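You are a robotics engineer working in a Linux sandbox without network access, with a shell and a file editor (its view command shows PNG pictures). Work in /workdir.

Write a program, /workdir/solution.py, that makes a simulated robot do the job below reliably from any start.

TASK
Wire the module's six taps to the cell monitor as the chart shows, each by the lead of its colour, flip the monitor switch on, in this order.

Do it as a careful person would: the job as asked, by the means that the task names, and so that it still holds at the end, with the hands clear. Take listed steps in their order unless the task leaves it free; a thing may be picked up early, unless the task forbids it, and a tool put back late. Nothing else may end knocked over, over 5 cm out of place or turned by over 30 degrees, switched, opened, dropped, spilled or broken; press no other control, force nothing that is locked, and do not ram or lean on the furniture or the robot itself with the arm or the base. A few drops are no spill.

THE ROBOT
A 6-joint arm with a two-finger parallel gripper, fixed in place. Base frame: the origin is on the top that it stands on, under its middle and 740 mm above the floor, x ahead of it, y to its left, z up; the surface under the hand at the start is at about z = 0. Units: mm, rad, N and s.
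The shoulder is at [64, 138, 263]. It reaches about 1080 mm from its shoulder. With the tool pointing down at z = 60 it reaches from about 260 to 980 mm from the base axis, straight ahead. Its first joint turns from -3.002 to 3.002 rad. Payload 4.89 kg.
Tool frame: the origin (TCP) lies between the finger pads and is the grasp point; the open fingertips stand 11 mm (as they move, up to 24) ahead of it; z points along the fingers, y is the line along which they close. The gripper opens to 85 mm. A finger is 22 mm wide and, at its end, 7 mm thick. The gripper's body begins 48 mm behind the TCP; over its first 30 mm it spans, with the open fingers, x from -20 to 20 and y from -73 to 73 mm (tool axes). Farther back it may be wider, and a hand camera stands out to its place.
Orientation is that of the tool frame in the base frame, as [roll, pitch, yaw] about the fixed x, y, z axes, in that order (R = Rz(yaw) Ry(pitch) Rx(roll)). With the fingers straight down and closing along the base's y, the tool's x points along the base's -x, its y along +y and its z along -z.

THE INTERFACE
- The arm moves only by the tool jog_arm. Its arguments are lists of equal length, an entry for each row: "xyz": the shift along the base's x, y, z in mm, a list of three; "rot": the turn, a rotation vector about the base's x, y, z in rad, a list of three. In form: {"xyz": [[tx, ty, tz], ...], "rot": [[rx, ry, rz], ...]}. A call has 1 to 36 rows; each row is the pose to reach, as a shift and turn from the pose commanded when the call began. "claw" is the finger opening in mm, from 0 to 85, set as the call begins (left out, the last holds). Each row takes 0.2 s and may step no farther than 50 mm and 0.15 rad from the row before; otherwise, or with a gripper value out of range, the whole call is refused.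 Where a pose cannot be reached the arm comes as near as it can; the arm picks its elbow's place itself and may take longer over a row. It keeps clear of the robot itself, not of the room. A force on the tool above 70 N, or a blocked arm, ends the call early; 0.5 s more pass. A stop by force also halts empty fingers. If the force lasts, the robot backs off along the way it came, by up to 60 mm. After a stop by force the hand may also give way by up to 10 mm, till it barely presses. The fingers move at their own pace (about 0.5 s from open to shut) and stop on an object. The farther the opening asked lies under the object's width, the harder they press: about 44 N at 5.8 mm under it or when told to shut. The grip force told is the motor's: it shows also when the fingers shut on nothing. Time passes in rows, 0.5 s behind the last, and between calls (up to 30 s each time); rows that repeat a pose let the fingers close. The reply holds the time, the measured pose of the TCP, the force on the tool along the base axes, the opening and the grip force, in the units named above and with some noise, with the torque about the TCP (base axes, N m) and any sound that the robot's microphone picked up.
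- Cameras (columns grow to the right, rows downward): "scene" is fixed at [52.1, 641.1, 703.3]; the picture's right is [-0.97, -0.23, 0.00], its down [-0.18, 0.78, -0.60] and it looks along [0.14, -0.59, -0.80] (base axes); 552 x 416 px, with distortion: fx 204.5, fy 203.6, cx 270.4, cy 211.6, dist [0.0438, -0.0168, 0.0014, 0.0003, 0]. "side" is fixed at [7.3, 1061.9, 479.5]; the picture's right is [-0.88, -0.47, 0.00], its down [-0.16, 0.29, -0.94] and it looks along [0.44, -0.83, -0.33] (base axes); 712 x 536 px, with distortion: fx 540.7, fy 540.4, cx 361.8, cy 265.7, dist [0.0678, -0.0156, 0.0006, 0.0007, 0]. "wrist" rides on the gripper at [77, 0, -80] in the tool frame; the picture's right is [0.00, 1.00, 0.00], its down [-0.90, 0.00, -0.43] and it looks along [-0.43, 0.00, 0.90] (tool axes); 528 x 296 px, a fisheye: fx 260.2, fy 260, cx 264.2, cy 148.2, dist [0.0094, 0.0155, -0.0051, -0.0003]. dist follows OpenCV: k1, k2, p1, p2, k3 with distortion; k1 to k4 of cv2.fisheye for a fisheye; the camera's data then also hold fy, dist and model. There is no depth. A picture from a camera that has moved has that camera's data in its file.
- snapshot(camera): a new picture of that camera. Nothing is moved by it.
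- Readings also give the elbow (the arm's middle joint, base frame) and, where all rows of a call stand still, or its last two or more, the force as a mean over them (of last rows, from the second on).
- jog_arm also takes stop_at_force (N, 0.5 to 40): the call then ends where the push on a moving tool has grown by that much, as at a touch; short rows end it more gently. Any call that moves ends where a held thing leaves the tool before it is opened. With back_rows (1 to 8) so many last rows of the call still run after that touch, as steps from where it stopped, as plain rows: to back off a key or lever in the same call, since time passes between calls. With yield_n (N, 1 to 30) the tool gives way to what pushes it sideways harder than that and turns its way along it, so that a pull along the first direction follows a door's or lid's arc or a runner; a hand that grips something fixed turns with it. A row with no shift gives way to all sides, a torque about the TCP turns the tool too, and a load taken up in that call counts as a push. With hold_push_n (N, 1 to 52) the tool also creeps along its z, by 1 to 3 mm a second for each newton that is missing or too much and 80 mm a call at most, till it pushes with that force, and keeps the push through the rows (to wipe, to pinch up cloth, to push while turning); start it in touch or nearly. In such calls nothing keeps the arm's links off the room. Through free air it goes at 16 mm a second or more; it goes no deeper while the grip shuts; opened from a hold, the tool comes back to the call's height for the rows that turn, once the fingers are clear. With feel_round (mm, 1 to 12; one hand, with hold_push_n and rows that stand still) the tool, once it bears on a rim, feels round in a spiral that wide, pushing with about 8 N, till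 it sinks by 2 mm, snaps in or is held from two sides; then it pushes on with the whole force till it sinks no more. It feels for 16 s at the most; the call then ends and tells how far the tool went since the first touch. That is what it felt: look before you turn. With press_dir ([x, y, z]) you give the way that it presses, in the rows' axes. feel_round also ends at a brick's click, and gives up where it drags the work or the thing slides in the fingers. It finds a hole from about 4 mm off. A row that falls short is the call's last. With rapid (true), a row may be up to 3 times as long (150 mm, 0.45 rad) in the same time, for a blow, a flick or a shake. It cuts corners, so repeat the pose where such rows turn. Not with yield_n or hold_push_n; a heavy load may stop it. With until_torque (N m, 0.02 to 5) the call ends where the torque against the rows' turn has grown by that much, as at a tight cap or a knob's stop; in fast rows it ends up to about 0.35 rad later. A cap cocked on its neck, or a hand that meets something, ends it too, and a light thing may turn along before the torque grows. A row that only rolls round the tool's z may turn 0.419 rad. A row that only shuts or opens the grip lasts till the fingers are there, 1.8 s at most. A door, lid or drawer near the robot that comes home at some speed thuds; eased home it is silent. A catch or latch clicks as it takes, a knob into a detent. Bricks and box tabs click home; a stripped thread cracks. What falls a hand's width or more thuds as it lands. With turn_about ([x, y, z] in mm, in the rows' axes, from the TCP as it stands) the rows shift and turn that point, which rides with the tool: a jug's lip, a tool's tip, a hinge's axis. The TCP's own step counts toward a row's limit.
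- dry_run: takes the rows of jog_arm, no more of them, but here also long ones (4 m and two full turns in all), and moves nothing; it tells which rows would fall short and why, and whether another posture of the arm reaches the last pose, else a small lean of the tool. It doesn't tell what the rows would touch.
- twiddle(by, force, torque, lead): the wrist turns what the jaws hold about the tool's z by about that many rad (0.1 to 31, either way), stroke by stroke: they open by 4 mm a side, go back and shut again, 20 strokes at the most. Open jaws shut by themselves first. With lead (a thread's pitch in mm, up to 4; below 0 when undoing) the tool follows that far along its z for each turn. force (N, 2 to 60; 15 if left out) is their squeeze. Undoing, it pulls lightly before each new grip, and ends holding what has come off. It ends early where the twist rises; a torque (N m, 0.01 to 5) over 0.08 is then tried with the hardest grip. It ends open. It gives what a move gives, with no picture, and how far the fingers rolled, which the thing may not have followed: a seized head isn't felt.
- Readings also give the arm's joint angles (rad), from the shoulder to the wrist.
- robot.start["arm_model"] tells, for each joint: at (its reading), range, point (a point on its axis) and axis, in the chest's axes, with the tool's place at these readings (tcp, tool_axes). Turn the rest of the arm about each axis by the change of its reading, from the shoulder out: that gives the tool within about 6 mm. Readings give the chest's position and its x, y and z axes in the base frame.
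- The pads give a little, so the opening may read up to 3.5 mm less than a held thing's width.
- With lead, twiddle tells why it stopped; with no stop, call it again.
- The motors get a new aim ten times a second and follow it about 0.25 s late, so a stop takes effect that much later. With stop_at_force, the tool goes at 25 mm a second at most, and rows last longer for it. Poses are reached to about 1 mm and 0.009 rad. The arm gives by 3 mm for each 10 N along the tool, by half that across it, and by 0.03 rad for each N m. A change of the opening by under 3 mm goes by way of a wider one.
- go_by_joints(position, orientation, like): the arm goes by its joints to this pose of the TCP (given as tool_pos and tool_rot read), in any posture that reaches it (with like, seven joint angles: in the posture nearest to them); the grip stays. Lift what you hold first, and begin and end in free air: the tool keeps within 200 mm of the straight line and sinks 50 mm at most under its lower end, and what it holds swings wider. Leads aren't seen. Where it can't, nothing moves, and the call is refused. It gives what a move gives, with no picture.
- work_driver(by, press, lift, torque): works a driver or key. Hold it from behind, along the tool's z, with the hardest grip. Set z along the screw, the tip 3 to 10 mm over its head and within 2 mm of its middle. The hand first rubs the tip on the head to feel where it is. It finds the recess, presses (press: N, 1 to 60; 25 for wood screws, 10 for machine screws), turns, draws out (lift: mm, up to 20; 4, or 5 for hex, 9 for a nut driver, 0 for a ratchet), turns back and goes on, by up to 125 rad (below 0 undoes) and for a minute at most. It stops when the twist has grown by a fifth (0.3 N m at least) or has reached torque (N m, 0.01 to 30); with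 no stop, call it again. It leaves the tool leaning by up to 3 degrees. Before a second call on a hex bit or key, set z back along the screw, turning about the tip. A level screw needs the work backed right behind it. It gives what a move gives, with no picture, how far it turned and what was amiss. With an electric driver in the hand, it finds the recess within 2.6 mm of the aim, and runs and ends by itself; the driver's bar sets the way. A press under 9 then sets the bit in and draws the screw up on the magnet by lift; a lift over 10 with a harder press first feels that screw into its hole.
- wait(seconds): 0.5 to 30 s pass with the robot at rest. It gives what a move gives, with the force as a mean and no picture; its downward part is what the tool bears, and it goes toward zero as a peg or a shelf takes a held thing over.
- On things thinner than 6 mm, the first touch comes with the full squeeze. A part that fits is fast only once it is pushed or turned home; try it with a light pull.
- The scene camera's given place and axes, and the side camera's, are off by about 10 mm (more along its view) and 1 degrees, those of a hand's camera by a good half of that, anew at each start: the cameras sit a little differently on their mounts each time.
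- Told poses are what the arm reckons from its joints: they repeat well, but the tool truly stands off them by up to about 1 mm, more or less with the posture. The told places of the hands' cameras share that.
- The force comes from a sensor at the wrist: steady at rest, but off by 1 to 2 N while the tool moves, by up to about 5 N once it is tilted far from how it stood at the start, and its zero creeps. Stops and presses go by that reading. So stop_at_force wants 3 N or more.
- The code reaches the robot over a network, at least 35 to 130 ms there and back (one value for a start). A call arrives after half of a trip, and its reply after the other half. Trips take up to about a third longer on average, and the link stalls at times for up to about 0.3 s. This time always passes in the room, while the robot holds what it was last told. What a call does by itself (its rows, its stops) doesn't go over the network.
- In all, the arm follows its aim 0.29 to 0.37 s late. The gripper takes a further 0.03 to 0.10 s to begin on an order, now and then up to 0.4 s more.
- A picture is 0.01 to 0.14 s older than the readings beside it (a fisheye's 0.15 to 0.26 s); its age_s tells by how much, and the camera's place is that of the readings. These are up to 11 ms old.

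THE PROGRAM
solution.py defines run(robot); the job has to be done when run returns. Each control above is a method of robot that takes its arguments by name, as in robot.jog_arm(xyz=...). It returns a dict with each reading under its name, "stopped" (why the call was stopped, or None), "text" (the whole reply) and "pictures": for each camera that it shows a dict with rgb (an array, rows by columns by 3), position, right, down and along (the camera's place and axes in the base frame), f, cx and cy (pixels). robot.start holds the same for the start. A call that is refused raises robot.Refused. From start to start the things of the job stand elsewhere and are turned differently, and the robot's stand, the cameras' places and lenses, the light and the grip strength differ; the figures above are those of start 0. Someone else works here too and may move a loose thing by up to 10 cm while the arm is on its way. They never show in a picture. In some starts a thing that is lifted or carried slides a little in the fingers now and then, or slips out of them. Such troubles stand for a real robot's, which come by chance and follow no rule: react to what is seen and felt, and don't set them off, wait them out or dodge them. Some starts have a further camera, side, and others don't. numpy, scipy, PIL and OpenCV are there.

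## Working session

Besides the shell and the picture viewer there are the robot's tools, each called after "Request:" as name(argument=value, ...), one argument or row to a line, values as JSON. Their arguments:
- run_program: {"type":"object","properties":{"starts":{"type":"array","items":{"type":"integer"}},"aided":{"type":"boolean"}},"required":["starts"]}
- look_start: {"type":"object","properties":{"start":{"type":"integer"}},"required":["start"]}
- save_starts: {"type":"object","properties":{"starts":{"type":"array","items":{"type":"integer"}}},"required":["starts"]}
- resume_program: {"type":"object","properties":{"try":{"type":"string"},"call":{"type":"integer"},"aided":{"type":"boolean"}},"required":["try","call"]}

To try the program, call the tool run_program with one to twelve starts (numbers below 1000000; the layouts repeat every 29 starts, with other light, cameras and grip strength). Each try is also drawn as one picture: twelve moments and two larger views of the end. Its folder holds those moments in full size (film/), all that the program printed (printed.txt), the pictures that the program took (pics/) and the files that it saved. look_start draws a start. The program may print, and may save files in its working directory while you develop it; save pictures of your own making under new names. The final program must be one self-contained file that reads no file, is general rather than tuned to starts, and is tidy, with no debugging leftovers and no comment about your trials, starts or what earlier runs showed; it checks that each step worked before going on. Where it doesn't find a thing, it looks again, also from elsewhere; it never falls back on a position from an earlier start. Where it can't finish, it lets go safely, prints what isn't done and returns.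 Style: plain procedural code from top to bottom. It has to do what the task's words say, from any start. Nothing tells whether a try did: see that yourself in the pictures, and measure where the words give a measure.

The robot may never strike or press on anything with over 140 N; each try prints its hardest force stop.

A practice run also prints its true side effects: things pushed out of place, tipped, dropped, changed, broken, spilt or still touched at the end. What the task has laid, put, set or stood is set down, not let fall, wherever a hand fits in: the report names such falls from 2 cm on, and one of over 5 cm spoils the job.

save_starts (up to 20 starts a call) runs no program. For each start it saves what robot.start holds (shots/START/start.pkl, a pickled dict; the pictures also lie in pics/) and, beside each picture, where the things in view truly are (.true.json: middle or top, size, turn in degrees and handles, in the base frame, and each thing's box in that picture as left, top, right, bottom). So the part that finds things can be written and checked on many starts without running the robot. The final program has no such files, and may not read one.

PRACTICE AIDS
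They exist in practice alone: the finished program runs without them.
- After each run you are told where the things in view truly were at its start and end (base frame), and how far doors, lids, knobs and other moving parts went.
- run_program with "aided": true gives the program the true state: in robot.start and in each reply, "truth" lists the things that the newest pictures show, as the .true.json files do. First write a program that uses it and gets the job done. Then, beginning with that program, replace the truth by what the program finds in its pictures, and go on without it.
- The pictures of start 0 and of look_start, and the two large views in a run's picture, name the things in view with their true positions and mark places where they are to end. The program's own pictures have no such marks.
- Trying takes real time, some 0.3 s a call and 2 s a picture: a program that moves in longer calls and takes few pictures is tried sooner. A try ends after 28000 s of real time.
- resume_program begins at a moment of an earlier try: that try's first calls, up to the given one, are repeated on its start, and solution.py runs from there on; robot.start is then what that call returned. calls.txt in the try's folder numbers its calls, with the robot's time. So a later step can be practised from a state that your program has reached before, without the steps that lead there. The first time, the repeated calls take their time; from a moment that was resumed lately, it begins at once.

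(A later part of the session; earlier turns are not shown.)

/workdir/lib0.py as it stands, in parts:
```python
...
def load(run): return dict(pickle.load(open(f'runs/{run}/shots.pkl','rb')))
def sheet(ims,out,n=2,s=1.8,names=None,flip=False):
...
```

```bash
cd /workdir && ls && ls src runs && cat src/p1_head.py
```

```text
bound.pkl
c1.py
core.py
d5.npy
exp_head.py
fit2.py
fitdry.py
geo.py
geo2.py
geo3.py
kin.py
lib0.py
mont.py
pics
runs
shots
solution.py
src
start0
tab.py
runs:
002_start1
004_start0
005_start0
006_start0
007_start0
008_start0
009_start4
010_start0
011_start0
012_start1
012_start11
012_start13
012_start17
012_start18
012_start2
012_start3
012_start4
012_start5
012_start6
012_start7
012_start8
013_start1
014_start0
014_start17
014_start18
014_start3
014_start5
014_start7

src:
dev_tools.py
p1_head.py
p2_move.py
p3_see.py
p4_fixture.py
t1.py
"""Wire the module's six taps to the cell monitor, then turn the monitor's switch on.

A pose is [x, y, z, yaw, pitch, roll]: the TCP in the base frame, the heading of a plug between
the fingers, the hand's lean back toward its camera, and its roll about that plug.
A frame is [x, y, z, yaw]: for a panel, the middle of its socket row and the way into it; for a
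plug, the place where its pin leaves its body and the way that the pin points.
"""
from itertools import product
from types import SimpleNamespace

import cv2
import numpy as np
from scipy.optimize import least_squares
from scipy.spatial.transform import Rotation

# The chart: lead n joins tap Tn to input Cn. Seen from the front, the taps stand in this order.
COLOURS = ("black", "brown", "red", "orange", "yellow", "green")
TAP_ORDER = (0, 2, 4, 1, 3, 5)

# Sizes of the parts, in mm.
SOCKET_Y = 85.0 - 34.0 * np.arange(6)
SOCKET_Z = 50.0
RING_RADIUS = {"monitor": 12.0, "module": 10.0}
MODULE_Y = 250.0
MONITOR_TOP, MODULE_TOP, KNOB_TOP = 125.0, 108.0, 152.0
KNOB = np.array([39.5, -55.0])
KNOB_OFF, KNOB_ON = np.radians(33.0), np.radians(-35.0)
BODY, PIN, CONE, RADIUS = 26.0, 14.0, 10.0, 6.0
TIP = 24.5
CAMERA = np.array([77.0, 0.0, -80.0])
SHOULDER = np.array([60.0, 0.0, 263.0])
MAST = np.array([-85.0, -170.0])

# Solids as [x from, x to, y from, y to, z from, z to].
STAND = [-120, 152, -210, 130, 70, 98]
MONITOR = [[0, 168, -110, 110, 0, MONITOR_TOP], [24, 55, -70, -40, MONITOR_TOP, 134]]
MODULE = [[0, 23, -105, 105, 0, 88], [23, 180, -92, 92, 0, 120]]
BASE_PLATE = [-8, 190, -122, 368, 0, 12]
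CHART_AND_BIN = [[130, 300, -520, -130, 0, 290], [-120, 130, -640, -450, 0, 110]]
HAND = [[-14.5, 14.5, -32, 32, -20, -10], [-15.5, 15.5, -42, 42, -30, -20],
        [-17.5, 17.5, -54, 54, -48, -30], [-19.5, 19.5, -65, 65, -103, -48],
        [-34, 34, -34, 34, -240, -103], [-53, -20, -16, 16, -121, -83], [66, 100, -14, 14, -120, -80]]


class Unfinished(Exception):
    """A step that could not be done."""


# ---------------------------------------------------------------- geometry

def unit(angle):
    """Level unit vectors with these headings."""
    return np.stack([np.cos(angle), np.sin(angle), np.zeros_like(angle)], -1)


def spin(angle):
    return Rotation.from_euler("z", angle).as_matrix()


def wrap(angle):
    return (angle + np.pi) % (2 * np.pi) - np.pi


def dot(a, b):
    return np.sum(a * b, -1)


def place(frame, x, y, z=0.0):
    """Base coordinates of points given along a frame's axes, with z as their height."""
    local = np.stack(np.broadcast_arrays(x, y, z), -1)
    return local @ spin(frame[3]).T + [frame[0], frame[1], 0.0]


def local(frame, points):
    """The reverse of place."""
    return (points - np.array([frame[0], frame[1], 0.0])) @ spin(frame[3])


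def axes(poses):
    """The tool's axes, as columns, at these poses."""
    angles = poses[..., [3, 5, 4]] * [1, 1, -1]
    matrix = Rotation.from_euler("ZXY", angles.reshape(-1, 3)).as_matrix()
    return matrix.reshape(poses.shape[:-1] + (3, 3)) * [-1, 1, -1]


def poses_with(points, held_at, yaw, pitch, roll):
    """The poses that bring the tool's point held_at onto these points."""
    angles = np.stack(np.broadcast_arrays(yaw, pitch, roll), -1).astype(float)
    poses = np.concatenate([np.zeros_like(angles), angles], -1)
    poses[..., :3] = points - dot(axes(poses), np.asarray(held_at, float)[..., None, :])
    return poses


def shifted(poses, by):
    return poses + np.r_[by, 0.0, 0.0, 0.0]


def grid(*values):
    """Every combination of these values, as one flat array for each."""
    return [part.ravel() for part in np.meshgrid(*values, indexing="ij")]


def solid(limits, frame=(0.0, 0.0, 0.0, 0.0)):
    """A box in a frame, as its middle, axes and half sizes."""
    limits = np.reshape(limits, (3, 2)).astype(float)
    return place(frame, *limits.mean(1)), spin(frame[3]), np.diff(limits)[:, 0] / 2


def hand_parts(opening):
    pad, finger = opening / 2 + 7, opening / 2 + 13.5
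    return [[-11, 11, -pad, pad, 0, TIP], [-12, 12, -finger, finger, -10, TIP - 3]] + HAND


def clearance(poses, parts, solids):
    """For each pose, the least gap between the hand's parts and the solids, by separating axes."""
    limits = np.reshape(parts, (-1, 3, 2))
    halves = np.diff(limits)[..., 0] / 2
    tool = axes(poses)
    middles = poses[:, None, :3] + limits.mean(2) @ tool.transpose(0, 2, 1)
    gaps = np.full(len(poses), np.inf)
    for middle, frame, half in solids:
        own = (frame.T @ tool).transpose(0, 2, 1)
        fixed = np.broadcast_to(np.eye(3), own.shape)
        crossed = np.cross(own[:, :, None], fixed[:, None]).reshape(-1, 9, 3)
        crossed /= np.maximum(np.linalg.norm(crossed, axis=-1, keepdims=True), 1e-4)
        ways = np.concatenate([own, fixed, crossed], 1).transpose(0, 2, 1)
        apart = abs((middles - middle) @ frame @ ways) - halves @ abs(own @ ways) - (half @ abs(ways))[:, None]
        gaps = np.minimum(gaps, apart.max(2).min(1))
    return gaps


def to_segment(points, start, end):
    span = end - start
    share = np.clip(dot(points - start, span) / (dot(span, span) + 1e-9), 0, 1)
    return np.linalg.norm(points - start - share[:, None] * span, axis=-1)


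def slack(poses):
    """For each pose, about how many mm the arm has to spare before it meets itself or a joint's end."""
    tool = axes(poses)
    wrist = poses[:, :3] - 242 * tool[:, :, 2] - SHOULDER
    radius = np.maximum(np.hypot(wrist[:, 0], wrist[:, 1]), 135)
    first = np.arctan2(wrist[:, 1], wrist[:, 0]) - np.arcsin(134 / radius)
    ahead, aside = unit(first), unit(first + np.pi / 2)
    link = np.cross(aside, tool[:, :, 2])
    link /= np.linalg.norm(link, axis=-1, keepdims=True)
    out, up = dot(wrist + 100 * link, ahead), wrist[:, 2] + 100 * link[:, 2]
    span = np.hypot(out, up)
    bend = np.arccos(np.clip((span ** 2 - 425 ** 2 - 392 ** 2) / (2 * 425 * 392), -1, 1))
    second = np.arctan2(out, up) - np.arctan2(392 * np.sin(bend), 425 + 392 * np.cos(bend))
    last = np.arctan2(dot(tool[:, :, 0], np.cross(tool[:, :, 2], link)), dot(tool[:, :, 0], link))
    last = first - poses[:, 3] + wrap(last - first + poses[:, 3])
    root = SHOULDER + 138 * aside
    elbow = root + 425 * (np.sin(second)[:, None] * ahead + np.cos(second)[:, None] * [0, 0, 1])
    mast = np.broadcast_to(MAST, (len(poses), 2))
    return np.min([span - np.interp(up, [75, 100, 150], [150, 152, 158]), 800 - span, out - 60,
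                   200 * (3.02 - abs(last)), 200 * (first + 1.84),
                   to_segment(mast, elbow[:, :2], (elbow - 131 * aside)[:, :2]) - 112,
                   to_segment(poses[:, :3] + tool @ CAMERA, root, elbow) - 115,
                   to_segment(poses[:, :3] - 142 * tool[:, :, 2], root, elbow) - 200,
                   clearance(poses, hand_parts(24), [solid(STAND)]) - 12], 0)


def bench_solids(job):
    """The module, the monitor and what else stands on the bench."""
    monitor, module = job.panels["monitor"], job.panels["module"]
    bar = np.r_[place(monitor, *KNOB), monitor[3] + KNOB_OFF]
    return ([solid(box, monitor) for box in MONITOR + [BASE_PLATE] + CHART_AND_BIN]
            + [solid(box, module) for box in MODULE] + [solid([-18, 18, -6, 6, MONITOR_TOP, KNOB_TOP + 1], bar)])


def plug_solid(frame):
    return solid([-BODY - CONE, 0, -RADIUS, RADIUS, frame[2] - RADIUS, frame[2] + RADIUS], frame)


def socket_frame(job, socket):
    """The frame of a plug that is home in this socket, a pair of a panel's name and a lead's number."""
    name, lead = socket
    panel = job.panels[name]
    column = lead if name == "monitor" else TAP_ORDER.index(lead)
    return np.r_[place(panel, 0.0, SOCKET_Y[column], panel[2]), panel[3]]


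def obstacles(job):
    if not job.panels:
        return []
    return bench_solids(job) + [plug_solid(socket_frame(job, socket)) for socket in job.seated]
```

```bash
cd /workdir && cat src/p2_move.py src/p3_see.py src/p4_fixture.py src/dev_tools.py src/t1.py
```

```text
# ---------------------------------------------------------------- motion

def measured(job, reply):
    """The pose that a reply tells, with its yaw counted on from the commanded one."""
    tool = Rotation.from_euler("xyz", reply["tool_rot"]).as_matrix() * [-1, 1, -1]
    yaw, roll, pitch = Rotation.from_matrix(tool).as_euler("ZXY")
    return np.r_[reply["tool_pos"], job.pose[3] + wrap(yaw - job.pose[3]), -pitch, roll]


def rows_through(start, stops, step):
    """Poses at most a step apart from the start through the stops, with a rest at each stop."""
    rows = []
    for stop in stops:
        change = stop - start
        count = int(np.ceil(max(np.linalg.norm(change[:3]) / step, np.linalg.norm(change[3:]) / 0.12)))
        if count:
            rows += [start + change * (k + 1) / count for k in range(count)] + [stop]
        start = stop
    return np.array(rows or [start])


def as_jog(start, rows):
    """Rows as shifts and turns from the start."""
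    turns = Rotation.from_matrix(axes(rows) @ axes(start).T).as_rotvec()
    for k in range(1, len(turns)):
        other = turns[k] * (1 - 2 * np.pi / (np.linalg.norm(turns[k]) + 1e-9))
        if np.linalg.norm(other - turns[k - 1]) < np.linalg.norm(turns[k] - turns[k - 1]):
            turns[k] = other
    return {"xyz": (rows[:, :3] - start[:3]).tolist(), "rot": turns.tolist()}


def move(job, *stops, step=40.0, rest=1, **options):
    """Go straight through the stops. The last reply is returned; job.arrived tells how it ended."""
    rows = rows_through(job.pose, stops, step)
    rows = np.vstack([rows] + [rows[-1:]] * (rest - 1))
    while len(rows):
        too_far = np.flatnonzero(np.linalg.norm(rows[:, 3:] - job.pose[3:], axis=1) > 2.4)
        count = min(36, len(rows), *too_far[:1])
        reply = job.robot.jog_arm(**as_jog(job.pose, rows[:count]), **options)
        job.pose, rows = rows[count - 1], rows[count:]
        job.arrived = not reply["stopped"] and "out of reach" not in reply["text"]
        if not job.arrived or "hold_push_n" in options:
            job.pose = measured(job, reply)
            break
    job.reading = reply
    return reply


def grip(job, opening):
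    """Set the fingers and return the gap that they come to."""
    job.opening = max(opening, 12)
    return move(job, job.pose, rest=4, claw=opening)["finger_gap"]


def within_reach(job, stops):
    """Ask the arm whether it can pass through these stops."""
    rows = rows_through(job.pose, stops, 60.0)
    rows = rows[np.unique(np.linspace(0, len(rows) - 1, 36).round().astype(int))]
    try:
        return "short" not in job.robot.dry_run(**as_jog(job.pose, rows))["text"]
    except job.robot.Refused:
        return False


def routes(job, goal):
    """Ways to the goal, lowest first: up, across and down."""
    start = job.pose
    ends = np.array([start, goal])
    around = ends[:, :2] - SHOULDER[:2]
    bearings, radii = np.arctan2(around[:, 1], around[:, 0]), np.linalg.norm(around, axis=1)
    shares = np.array([0.25, 0.5, 0.75])[:, None]
    between = start + shares * (goal - start)
    across = [between]
    if job.panels:
        lane = local(job.panels["monitor"], between[:, :3])
        across.append(np.c_[place(job.panels["monitor"], -45.0, lane[:, 1]), between[:, 3:]])
    for least in (300, 400, 500):
        radius = np.maximum(radii[0] + shares * (radii[1] - radii[0]), least)
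        arc = SHOULDER + radius * unit(bearings[0] + shares[:, 0] * (bearings[1] - bearings[0]))
        across.append(np.c_[arc, between[:, 3:]])
    for height, middle in product((70, 110, 150, 190, 230, 330), across):
        stops = np.vstack([start, middle, goal])
        stops[:, 2] = np.linspace(*np.maximum(ends[:, 2], height), 5)
        if height >= 110 or np.linalg.norm(goal[:2] - start[:2]) < 100:
            yield [stops[0], stops[-1], goal] if middle is between else [*stops, goal]


def travel(job, goal, then=(), load=(), step=40.0):
    """Take the first clear route to the goal from which the poses 'then' can be reached as well."""
    parts, solids = hand_parts(job.opening) + list(load), obstacles(job)
    ends = np.array([job.pose, goal])
    least_gap = min(12.0, clearance(ends, parts, solids).min() - 0.5)
    least_slack = min(2.0, slack(ends).min() - 0.5)
    asked = 0
    for stops in routes(job, goal):
        rows = rows_through(job.pose, stops, 12.0)
        if slack(rows).min() < least_slack or clearance(rows, parts, solids).min() < least_gap:
            continue
        if within_reach(job, stops + list(then)):
            move(job, *stops, step=step, rest=2)
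            return job.arrived
        asked += 1
        if asked == 5:
            break
    return False


# ---------------------------------------------------------------- pictures

def snapshot(job):
    return job.robot.snapshot(camera="wrist")["pictures"]["wrist"]


def camera(picture, mount):
    """The camera's place and axes, corrected by the shift and turn of its mount."""
    frame = np.array([picture["right"], picture["down"], picture["along"]]).T
    return picture["position"] + frame @ mount[:3], frame @ Rotation.from_rotvec(mount[3:]).as_matrix()


def project(picture, mount, points):
    """Pixels of these points; those behind the camera come to lie far outside the picture."""
    position, frame = camera(picture, mount)
    x, y, z = np.moveaxis((points - position) @ frame, -1, 0)
    k, r = picture.get("dist", np.zeros(5)), np.hypot(x, y) + 1e-9
    angle = np.arctan2(r, z)
    if picture.get("model") == "fisheye":
        scale = angle * np.polyval([k[3], k[2], k[1], k[0], 1], angle ** 2) / r
        u, v = x * scale, y * scale
    else:
        x, y = x / np.maximum(z, 1), y / np.maximum(z, 1)
        square = x * x + y * y
        scale = np.polyval([k[4], k[1], k[0], 1], square)
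        u = x * scale + 2 * k[2] * x * y + k[3] * (square + 2 * x * x)
        v = y * scale + k[2] * (square + 2 * y * y) + 2 * k[3] * x * y
    pixels = np.stack([picture["cx"] + picture["f"] * u, picture["cy"] + picture.get("fy", picture["f"]) * v], -1)
    return np.where(angle[..., None] < 1.1, pixels, -1e4)


def sample(image, pixels, border=np.nan):
    """An image's values at a two-dimensional array of pixels."""
    pixels = pixels.astype(np.float32)
    return cv2.remap(image.astype(np.float32), pixels[..., 0], pixels[..., 1], cv2.INTER_LINEAR,
                     borderValue=(border,) * 3)


def hidden(job, eye, points):
    """Which points lie behind or inside the things on the bench or the robot's stand."""
    result = np.zeros(np.broadcast_shapes(np.shape(eye), points.shape)[:-1], bool)
    for middle, frame, half in bench_solids(job) + [solid(STAND)]:
        start, way = (eye - middle) @ frame, (points - eye) @ frame + 1e-9
        near, far = (-start - np.sign(way) * half) / way, (-start + np.sign(way) * half) / way
        result |= (near.max(-1) < np.minimum(far.min(-1), 1)) & (far.min(-1) > 0)
    return result


def go_to_view(job, target, yaw, distance, tries=4):
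    """Bring the hand's camera over the target, heading as near to this yaw as the arm allows."""
    turn, pitch, roll, farther = grid(np.radians(np.arange(-180, 181, 15)), np.radians([0, -15, 15, -30, 30]),
                                      np.radians([0, -12, 12, -25, 25]), [0, 50, 110])
    sight = CAMERA + (distance + farther)[:, None] * [-0.17, 0.0, 0.985]
    poses = poses_with(target, sight, yaw + turn, pitch, roll)
    cost = 0.5 * abs(turn) + 3 * abs(pitch) + 3 * abs(roll) + farther / 100
    good = (slack(poses) > 5) & (poses[:, 2] > 75)
    good &= ~hidden(job, poses[:, :3] + axes(poses) @ CAMERA, target + [0, 0, 6])
    poses, cost = poses[good], cost[good]
    poses = poses[np.argsort(cost)]
    poses = poses[clearance(poses, hand_parts(job.opening), obstacles(job)) > 15]
    return any(travel(job, pose) for pose in poses[:3 * tries:3])


# ---------------------------------------------------------------- finding the sockets

def painted(x, y, ground, patches):
    """A pattern on a 4 mm grid over these spans, with x along its rows."""
    xs, ys = np.meshgrid(np.arange(*x), np.arange(*y), indexing="ij")
    image = np.full(xs.shape + (3,), ground, np.float32)
    for x0, x1, y0, y1, colour in patches:
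        image[(xs >= x0) & (xs < x1) & (ys >= y0) & (ys < y1)] = colour
    return cv2.GaussianBlur(cv2.resize(image, None, fx=0.25, fy=0.25, interpolation=cv2.INTER_AREA), (0, 0), 0.8)


def find_tops(picture):
    """Match the tops of the monitor and the module; return the match and the monitor's frame."""
    dark, copper, blue = (30, 30, 35), (225, 140, 85), (105, 145, 205)
    vents = [(105, 155, y - 2.5, y + 2.5, dark) for y in 73 - 12 * np.arange(8)]
    lid = painted((12, 160), (-96, 96), 220, vents + [(25, 56, -70, -40, dark)])
    cells = painted((36, 176), (-72, 72), (110, 115, 135), [
        (40, 60, -65, 65, copper), (153, 173, -65, 65, copper), (90, 122, -65, 65, blue),
        (72, 89, -72, 72, dark), (124, 141, -72, 72, dark)])
    span = np.arange(-898.0, 900.0, 4.0)
    x, y = np.meshgrid(span, span, indexing="ij")
    planes = [sample(picture["rgb"], project(picture, np.zeros(6), np.dstack([x, y, x * 0 + z])), 128)
              for z in (MONITOR_TOP, MODULE_TOP)]
    grain = np.random.default_rng(0).normal(0, 3, planes[0].shape).astype(np.float32)

    def match(yaw):
        scores = []
        for plane, pattern, corner in zip(planes, (lid, cells), ((12, -96), (36, MODULE_Y - 72))):
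            points = place((0, 0, 0, yaw), x[225:] + corner[0], y[225:] + corner[1])
            turned = sample(plane, (points[..., 1::-1] - span[0]) / 4, 128) + grain[225:]
            scores.append(cv2.matchTemplate(turned, pattern, cv2.TM_CCOEFF_NORMED)[:180, :400])
        total = (scores[0] + scores[1]) / 2
        row, column = np.unravel_index(total.argmax(), total.shape)
        return total.max(), np.r_[place((0, 0, 0, yaw), span[225 + row] - 2, span[column] - 2, SOCKET_Z), yaw]

    rough = max(map(match, np.radians(np.arange(-120, 121, 4))), key=lambda found: found[0])
    return max(map(match, rough[1][3] + np.radians(np.arange(-3, 4))), key=lambda found: found[0])


def ring_centre(picture, mount, panel, y, z, radius):
    """The pixel of a socket, from the rim of the disc round it, or None where that isn't plain."""
    angles = np.arange(48) * np.pi / 24
    rays, radii, each = np.c_[np.cos(angles), np.sin(angles)], np.arange(-4, 4, 0.25) + radius, np.arange(48)
    centre = np.array([y, z], float)
    for _ in range(3):
        spots = centre + rays[:, None] * radii[:, None]
        values = sample(picture["rgb"], project(picture, mount, place(panel, 0.0, spots[..., 0], spots[..., 1])))
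        contrast = np.median(values[:, :4], (0, 1)) - np.median(values[:, -4:], (0, 1))
        if not np.isfinite(values).all() or np.linalg.norm(contrast) < 15:
            return None
        fall = -np.gradient(cv2.GaussianBlur(values @ contrast, (5, 1), 1.5), axis=1)
        peak = fall[:, 1:-1].argmax(1) + 1
        before, at, after = fall[each, peak - 1], fall[each, peak], fall[each, peak + 1]
        rim = radii[peak] + 0.25 * np.clip((before - after) / (2 * (before - 2 * at + after) - 1e-9), -1, 1)
        terms, weight = np.c_[rays, np.ones(48)], np.ones(48)
        for _ in range(5):
            fit = np.linalg.lstsq(terms * weight[:, None], rim * weight, rcond=None)[0]
            miss = rim - terms @ fit
            weight = 1 / (1 + (miss / 0.5) ** 2)
        centre += fit[:2]
    if np.mean(abs(miss) < 0.9) < 0.75 or abs(fit[2] - radius) > 1.5:
        return None
    return project(picture, mount, place(panel, 0.0, *centre))


def find_rings(picture, mount, name, panel, search):
    """Columns and pixels of a panel's sockets, looked for up to 'search' mm from where they should be."""
    radius = RING_RADIUS[name]
    y, z = np.meshgrid(np.arange(-140.0, 141.0), np.arange(-60.0, 61.0) + panel[2])
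    face = sample(picture["rgb"], project(picture, mount, place(panel, 0.0, y, z)), 0)
    distance = np.hypot(*np.mgrid[-16:17, -16:17])
    disc, around = (distance > 3) & (distance < radius - 1), abs(distance - radius - 2.5) < 1.5
    discs = np.linalg.norm(cv2.filter2D(face, -1, disc / disc.sum() - around / around.sum()), axis=2)
    nearby = cv2.dilate(discs, np.ones((9, 7)))
    columns = (140 + SOCKET_Y).astype(int)
    row_score = sum(np.sqrt(nearby[60 - search:61 + search, c - search:c + search + 1]) for c in columns)
    up, along = np.array(np.unravel_index(row_score.argmax(), row_score.shape)) - search
    found = []
    for index, column in enumerate(columns + along):
        window = np.s_[54 + up:67 + up, column - 5:column + 6]
        best = discs[window].argmax()
        pixel = ring_centre(picture, mount, panel, y[window].flat[best], z[window].flat[best], radius)
        if pixel is not None:
            found.append((index, pixel))
    return found if len(found) >= 3 else []


def fit_sockets(job, sightings):
    """Fit the panels and the camera's mount to the sockets seen; return each sighting's miss in pixels."""
    names = list(job.panels)
    start = np.r_[job.mount, np.concatenate([job.panels[name] for name in names])]
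    prior = np.r_[np.zeros(6), start[6:]]
    prior[8::4] = SOCKET_Z
    spread = np.r_[[6.0] * 3, [0.012] * 3, [30.0, 30.0, 0.7, 0.1] * 2]

    def misses(values):
        panels = dict(zip(names, values[6:].reshape(2, 4)))
        return [project(picture, values[:6], place(panels[name], 0.0, SOCKET_Y[columns], panels[name][2])) - pixels
                for picture, name, columns, pixels in sightings]

    fit = least_squares(lambda values: np.r_[np.concatenate(misses(values)).ravel(), 0.3 * (values - prior) / spread],
                        start, loss="soft_l1", f_scale=0.4, x_scale=spread).x
    job.mount, job.panels = fit[:6], dict(zip(names, fit[6:].reshape(2, 4)))
    return [np.median(np.linalg.norm(miss, axis=1)) for miss in misses(fit)]


def measure_sockets(job):
    """Look at both panels from several sides; tell whether their sockets were found and agree."""
    views = [("monitor", 0, 195, 0, 0), ("module", 0, 175, 0, 0), ("module", 40, 140, -35, 0),
             ("module", -20, 150, 20, 18), ("monitor", 60, 175, -30, -18), ("monitor", 0, 150, 0, 0),
             ("monitor", -20, 190, 35, 0)]
    sightings, misses = [], []
    for name, y, z, turn, roll in views:
        panel = job.panels[name]
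        x = np.arange(-30.0, 41.0, 10.0)
        poses = np.c_[place(panel, x, y, z), np.tile([panel[3] + np.radians(turn), 0, np.radians(roll)], (len(x), 1))]
        poses = poses[(slack(poses) > 5) & (clearance(poses, hand_parts(job.opening), obstacles(job)) > 8)]
        if not any(travel(job, pose) for pose in poses[:2]):
            continue
        picture = snapshot(job)
        known = any(sighting[1] == name for sighting in sightings)
        rings = find_rings(picture, job.mount, name, panel, 14 if known else 28)
        if len(rings) >= (3 if known else 6):
            sightings.append((picture, name, [ring[0] for ring in rings], np.array([ring[1] for ring in rings])))
            misses = fit_sockets(job, sightings)
    agreeing = [sighting[1] for sighting, miss in zip(sightings, misses) if miss < 0.7]
    return len(agreeing) >= 5 and all(agreeing.count(name) >= 2 for name in job.panels)


def locate_sockets(job):
    """Find the monitor and the module from afar, then from above, then socket by socket."""
    fixed = [find_tops(picture) for name, picture in job.robot.start["pictures"].items() if name != "wrist"]
    middles = [place(frame, 60.0, 120.0) - SHOULDER for score, frame in fixed if score > 0.6]
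    for bearing in [np.arctan2(middle[1], middle[0]) for middle in middles[:1]] + [0.0, -0.8, 0.8, -0.4, 0.4]:
        job.panels, job.mount = {}, np.zeros(6)
        if not travel(job, np.r_[SHOULDER[:2] + 380 * unit(bearing)[:2], 380, bearing, 0, 0]):
            continue
        score, monitor = find_tops(snapshot(job))
        if score > 0.6:
            job.panels = {"monitor": monitor, "module": np.r_[place(monitor, 0.0, MODULE_Y, SOCKET_Z), monitor[3]]}
            if measure_sockets(job):
                return
            move(job, np.r_[job.pose[:2], 230, job.pose[3:]])
    raise Unfinished("the sockets were not found")



# ================= development only =================
import pickle, time, traceback
np.set_printoptions(suppress=True, precision=2, linewidth=220)
LOG = open('log.txt', 'w'); DEV = SimpleNamespace(shots=[], calls=0, t=0, truth=None, job=None)
def log(*a):
    print(f'[{DEV.calls} {DEV.t:.0f}s]', *a, file=LOG, flush=True)
class Spy:
    def __init__(self, robot): self.r = robot; self.start = robot.start; self.Refused = robot.Refused
    def __getattr__(self, name):
        def call(**kw):
            r = getattr(self.r, name)(**kw); DEV.calls += 1; DEV.t = r.get('time_s', DEV.t)
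            if name == 'snapshot':
                DEV.truth = r.get('truth'); j = DEV.job
                DEV.shots.append(dict(call=DEV.calls, pic=r['pictures'].get('wrist'), truth=DEV.truth, pose=j.pose.copy(), mount=j.mount.copy(), panels=dict(j.panels), opening=j.opening, seated=list(j.seated), tag=getattr(DEV,'tag',None)))
            if name == 'dry_run' and 'short' in r['text']: log('DRY', r['text'][r['text'].find('('):][:90])
            if name == 'jog_arm':
                odd = [l[:100] for l in r['text'].split('\n') if l.startswith(('heard', 'out of reach'))]
                if r['stopped'] and 'as much as was asked' not in r['stopped']: odd.append(r['stopped'][:90])
                if odd: log('   ', odd)
            return r
        return call
def dump(): pickle.dump(DEV.shots, open('shots.pkl', 'wb'))
def run(robot):
    robot = Spy(robot)
    joints = robot.start["joint angles"]
    job = SimpleNamespace(robot=robot, panels={}, seated=[], mount=np.zeros(6), opening=85, pose=np.r_[0, 0, 0, joints[0] - joints[6], 0, 0])
    job.pose = measured(job, robot.start); DEV.job = job
    global fit_sockets
    old = fit_sockets
    def fit_sockets(job, s):
        m = old(job, s); log(s[-1][1], s[-1][2], np.array(m), job.mount*[1,1,1,1e3,1e3,1e3], job.panels['monitor']*[1,1,1,57.3], job.panels['module']*[1,1,1,57.3]); return m
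    try:
        locate_sockets(job)
        mon = job.panels['monitor']
        log('rel', local(mon, job.panels['module'][:3]), np.degrees(job.panels['module'][3]-mon[3]))
        grip(job, 20)
        for x, y, turn, d in ((-30, 440, 0, 270), (-80, 430, -1.57, 150), (20, 430, -1.57, 150), (-30, -190, 0, 270), (-80, -180, 1.57, 150), (20, -180, 1.57, 150)):
            ok = go_to_view(job, place(mon, x, y, 10.), mon[3] + turn, d); log('view', x, y, ok, job.pose)
            DEV.tag = (x, y); snapshot(job)
    except Exception: log(traceback.format_exc())
    dump()
```

```bash
cd /workdir && cat runs/014_start3/log.txt; ls runs/014_start3 runs/014_start3/pics; cat lib0.py; cat runs/014_start0/log.txt
```

```text
[12 18s] module [0, 1, 2, 3, 4, 5] [0.13] [ 1.36  1.77 -3.64 -0.17 -3.75 -1.79] [411.29  63.54  50.    44.  ] [238.92 239.27  49.95  44.27]
[18 24s] monitor [0, 1, 2, 3, 4, 5] [0.12 0.11] [ 2.71  1.37 -3.23 -1.33 -5.18 -3.51] [414.7   63.57  50.06  44.28] [237.94 239.85  49.89  44.34]
[40 48s] monitor [0, 1, 2, 3, 4, 5] [0.08] [ 0.03  1.55 -3.26 -1.5  -3.7  -1.7 ] [416.32  61.83  49.95  44.18] [243.28 243.28  50.    44.  ]
[59 74s] module [0, 1, 2, 3, 4, 5] [0.08] [ 1.29  1.58 -3.65 -0.96 -0.82 -1.01] [412.95  62.23  50.    45.  ] [238.24 239.22  49.95  44.24]
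[65 80s] monitor [0, 1, 2, 3, 4, 5] [0.08 0.05] [ 1.4   1.48 -3.62 -3.28 -3.72 -3.31] [415.46  63.19  50.01  44.24] [238.92 239.38  49.94  44.32]
[90 108s] monitor [0, 1, 2, 3, 4, 5] [0.06] [ 0.16  1.33 -3.16 -1.36 -3.29 -1.58] [415.71  61.67  49.96  44.12] [237.63 243.38  50.    44.  ]
[93 112s] monitor [1, 2, 3, 5] [0.1  0.14] [ 1.4   2.43 -2.52 -3.37 -3.48 -2.35] [416.1   63.71  49.96  44.19] [237.63 243.38  50.    44.  ]
[94 113s] Traceback (most recent call last):
  File "solution.py", line 539, in run
    locate_sockets(job)
    ~~~~~~~~~~~~~~^^^^^
  File "solution.py", line 503, in locate_sockets
    raise Unfinished("the sockets were not found")
<run_path>.Unfinished: the sockets were not found

runs/014_start3:
calls.txt
film
film.png
log.txt
pics
printed.txt
shots.pkl
solution.py

runs/014_start3/pics:
000_scene.json
000_scene.png
000_side.json
000_side.png
000_wrist.json
000_wrist.png
004_wrist.json
004_wrist.png
007_wrist.json
007_wrist.png
011_wrist.json
011_wrist.png
014_wrist.json
014_wrist.png
018_wrist.json
018_wrist.png
021_wrist.json
021_wrist.png
025_wrist.json
025_wrist.png
029_wrist.json
029_wrist.png
033_wrist.json
033_wrist.png
037_wrist.json
037_wrist.png
040_wrist.json
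040_wrist.png
044_wrist.json
044_wrist.png
047_wrist.json
047_wrist.png
051_wrist.json
051_wrist.png
056_wrist.json
056_wrist.png
060_wrist.json
060_wrist.png
063_wrist.json
063_wrist.png
067_wrist.json
067_wrist.png
070_wrist.json
070_wrist.png
074_wrist.json
074_wrist.png
077_wrist.json
077_wrist.png
081_wrist.json
081_wrist.png
086_wrist.json
086_wrist.png
090_wrist.json
090_wrist.png
093_wrist.json
093_wrist.png
097_wrist.json
097_wrist.png
100_wrist.json
100_wrist.png
103_wrist.json
103_wrist.png
107_wrist.json
107_wrist.png
111_wrist.json
111_wrist.png
import pickle,numpy as np,cv2
from PIL import Image,ImageDraw
def load(run): return dict(pickle.load(open(f'runs/{run}/shots.pkl','rb')))
def sheet(ims,out,n=2,s=1.8,names=None,flip=False):
    H,W=ims[0].shape[:2];W=int(W*s);H=int(H*s)
    m=Image.new('RGB',(W*n,H*((len(ims)+n-1)//n)))
    for k,i in enumerate(ims):
        if flip: i=i[::-1,::-1]
        i=Image.fromarray(np.ascontiguousarray(i)).resize((W,H),Image.BICUBIC)
        if names: ImageDraw.Draw(i).text((3,3),str(names[k]),fill=(255,255,0))
        m.paste(i,((k%n)*W,(k//n)*H))
    m.save(out)
from scipy.spatial.transform import Rotation as Rot
def project(pic,P,pos=None,Rc=None):
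    P=np.asarray(P,float)
    if pos is None: pos=pic['position']; Rc=np.array([pic['right'],pic['down'],pic['along']]).T
    c=(P-pos)@Rc; x,y,z=c[...,0],c[...,1],c[...,2]; k=pic['dist']
    if pic['model']=='fisheye':
        r=np.hypot(x,y)+1e-9; t=np.arctan2(r,z); t2=t*t
        s=t*(1+t2*(k[0]+t2*(k[1]+t2*(k[2]+t2*k[3]))))/r; u,v=x*s,y*s
    else:
        x,y=x/z,y/z; r2=x*x+y*y; s=1+r2*(k[0]+r2*(k[1]+r2*k[4]))
        u=x*s+2*k[2]*x*y+k[3]*(r2+2*x*x); v=y*s+k[2]*(r2+2*y*y)+2*k[3]*x*y
    return np.stack([pic['cx']+pic['f']*u,pic['cy']+pic['fy']*v],-1)
def campose(pic,d):
    Rc=np.array([pic['right'],pic['down'],pic['along']]).T
    return pic['position']+Rc@d[:3], Rc@Rot.from_rotvec(d[3:6]).as_matrix()
def rect(pic,o,ex,ey,w,h,res,d=np.zeros(6)):
    a,b=np.meshgrid(np.arange(0,w,res),np.arange(0,h,res))
    P=np.array(o,float)+a[...,None]*np.array(ex,float)+b[...,None]*np.array(ey,float)
    uv=project(pic,P,*campose(pic,d)).astype(np.float32)
    return cv2.remap(pic['rgb'],uv[...,0],uv[...,1],cv2.INTER_CUBIC)
[6 11s] monitor [0, 1, 2, 3, 4, 5] [0.08] [-0.22 -0.5   1.54  0.43  1.8   0.71] [342.99  -4.44  50.02   0.1 ] [343.86 240.04  50.     1.  ]
[9 13s] module [0, 1, 2, 3, 4, 5] [0.09 0.04] [-0.25 -0.68  1.27  0.34  1.69  0.69] [342.75  -4.5   50.14   0.1 ] [345.52 246.61  49.88   0.15]
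[12 16s] module [0, 1, 2, 3, 4] [0.08 0.08 0.13] [ 2.76 -2.98  1.18 -7.8   3.1  -0.57] [342.38  -1.14  50.09   0.18] [344.95 249.97  49.94   0.16]
[15 19s] module [0, 1, 2, 3, 4, 5] [0.1  0.12 0.11 0.1 ] [  4.85  -3.94   1.56 -11.72  -2.07   8.84] [342.53  -0.3   49.86  -0.42] [345.05 250.69  49.79  -0.41]
[18 22s] monitor [0, 1, 2] [0.13 0.1  0.16 0.08 0.26] [  4.83  -3.7    1.6  -10.85  -1.34  10.55] [342.6   -0.03  49.62  -0.48] [345.06 250.8   49.82  -0.52]
[21 25s] monitor [0, 1, 2, 3, 4, 5] [0.17 0.12 0.18 0.1  0.22 0.11] [  4.19  -3.96   1.62 -11.5    1.51   9.97] [342.51   0.13  49.65  -0.42] [344.96 250.82  49.74  -0.49]
[24 28s] monitor [0, 1, 2, 3, 4, 5] [0.14 0.14 0.18 0.11 0.21 0.1  0.08] [  4.27  -3.89   1.57 -11.32   1.52  10.14] [342.57   0.21  49.65  -0.43] [344.98 250.88  49.8   -0.5 ]
[24 28s] rel [  0.51 250.69  49.8 ] -0.06502855777631533
[27 34s] view -30 440 True [347.   440.19 195.95  -0.01   0.     0.  ]
[30 38s] view -80 430 True [265.48 379.3   77.75  -1.58   0.     0.  ]
[33 40s] view 20 430 True [365.54 387.04 127.    -1.58   0.     0.  ]
[36 45s] view -30 -190 True [ 342.23 -189.8   195.95   -0.01    0.      0.  ]
[39 47s] view -80 -180 True [ 306.02 -153.81   77.75    0.52    0.      0.  ]
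[42 50s] view 20 -180 True [ 361.47 -147.73   88.77    1.56    0.26    0.  ]
```

```bash
cd /workdir && python -c "
from lib0 import *
S=pickle.load(open('runs/014_start3/shots.pkl','rb'))
sheet([s['pic']['rgb'] for s in S[:9]],'a.png',n=3,s=1.1,names=[(s['call'],np.round(s['pose'][:3]).tolist()) for s in S[:9]])
for s in S[:9]: print(s['call'],s['pose'].round(2),{k:v.round(2) for k,v in s['panels'].items()})
"
```

```text
3 [373.35 214.96 380.     0.6    0.     0.  ] {}
6 [389.71  42.7  195.     0.77   0.     0.  ] {'monitor': array([411.29,  63.54,  50.  ,   0.77]), 'module': array([237.63, 243.38,  50.  ,   0.77])}
9 [237.63 243.38 175.     0.77   0.     0.  ] {'monitor': array([411.29,  63.54,  50.  ,   0.77]), 'module': array([237.63, 243.38,  50.  ,   0.77])}
12 [229.94 208.15 150.     1.12   0.     0.31] {'monitor': array([411.29,  63.54,  50.  ,   0.77]), 'module': array([237.63, 243.38,  50.  ,   0.77])}
15 [ 3.4803e+02  8.5860e+01  1.7500e+02  2.4000e-01  0.0000e+00 -3.1000e-01] {'monitor': array([411.29,  63.54,  50.  ,   0.77]), 'module': array([238.92, 239.27,  49.95,   0.77])}
18 [389.71  42.7  150.     0.77   0.     0.  ] {'monitor': array([411.29,  63.54,  50.  ,   0.77]), 'module': array([238.92, 239.27,  49.95,   0.77])}
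21 [407.18  28.31 190.     1.38   0.     0.  ] {'monitor': array([414.7 ,  63.57,  50.06,   0.77]), 'module': array([237.94, 239.85,  49.89,   0.77])}
25 [440.   0. 380.   0.   0.   0.] {}
28 [395.37  42.6  195.     0.77   0.     0.  ] {'monitor': array([416.95,  63.44,  50.  ,   0.77]), 'module': array([243.28, 243.28,  50.  ,   0.77])}
```

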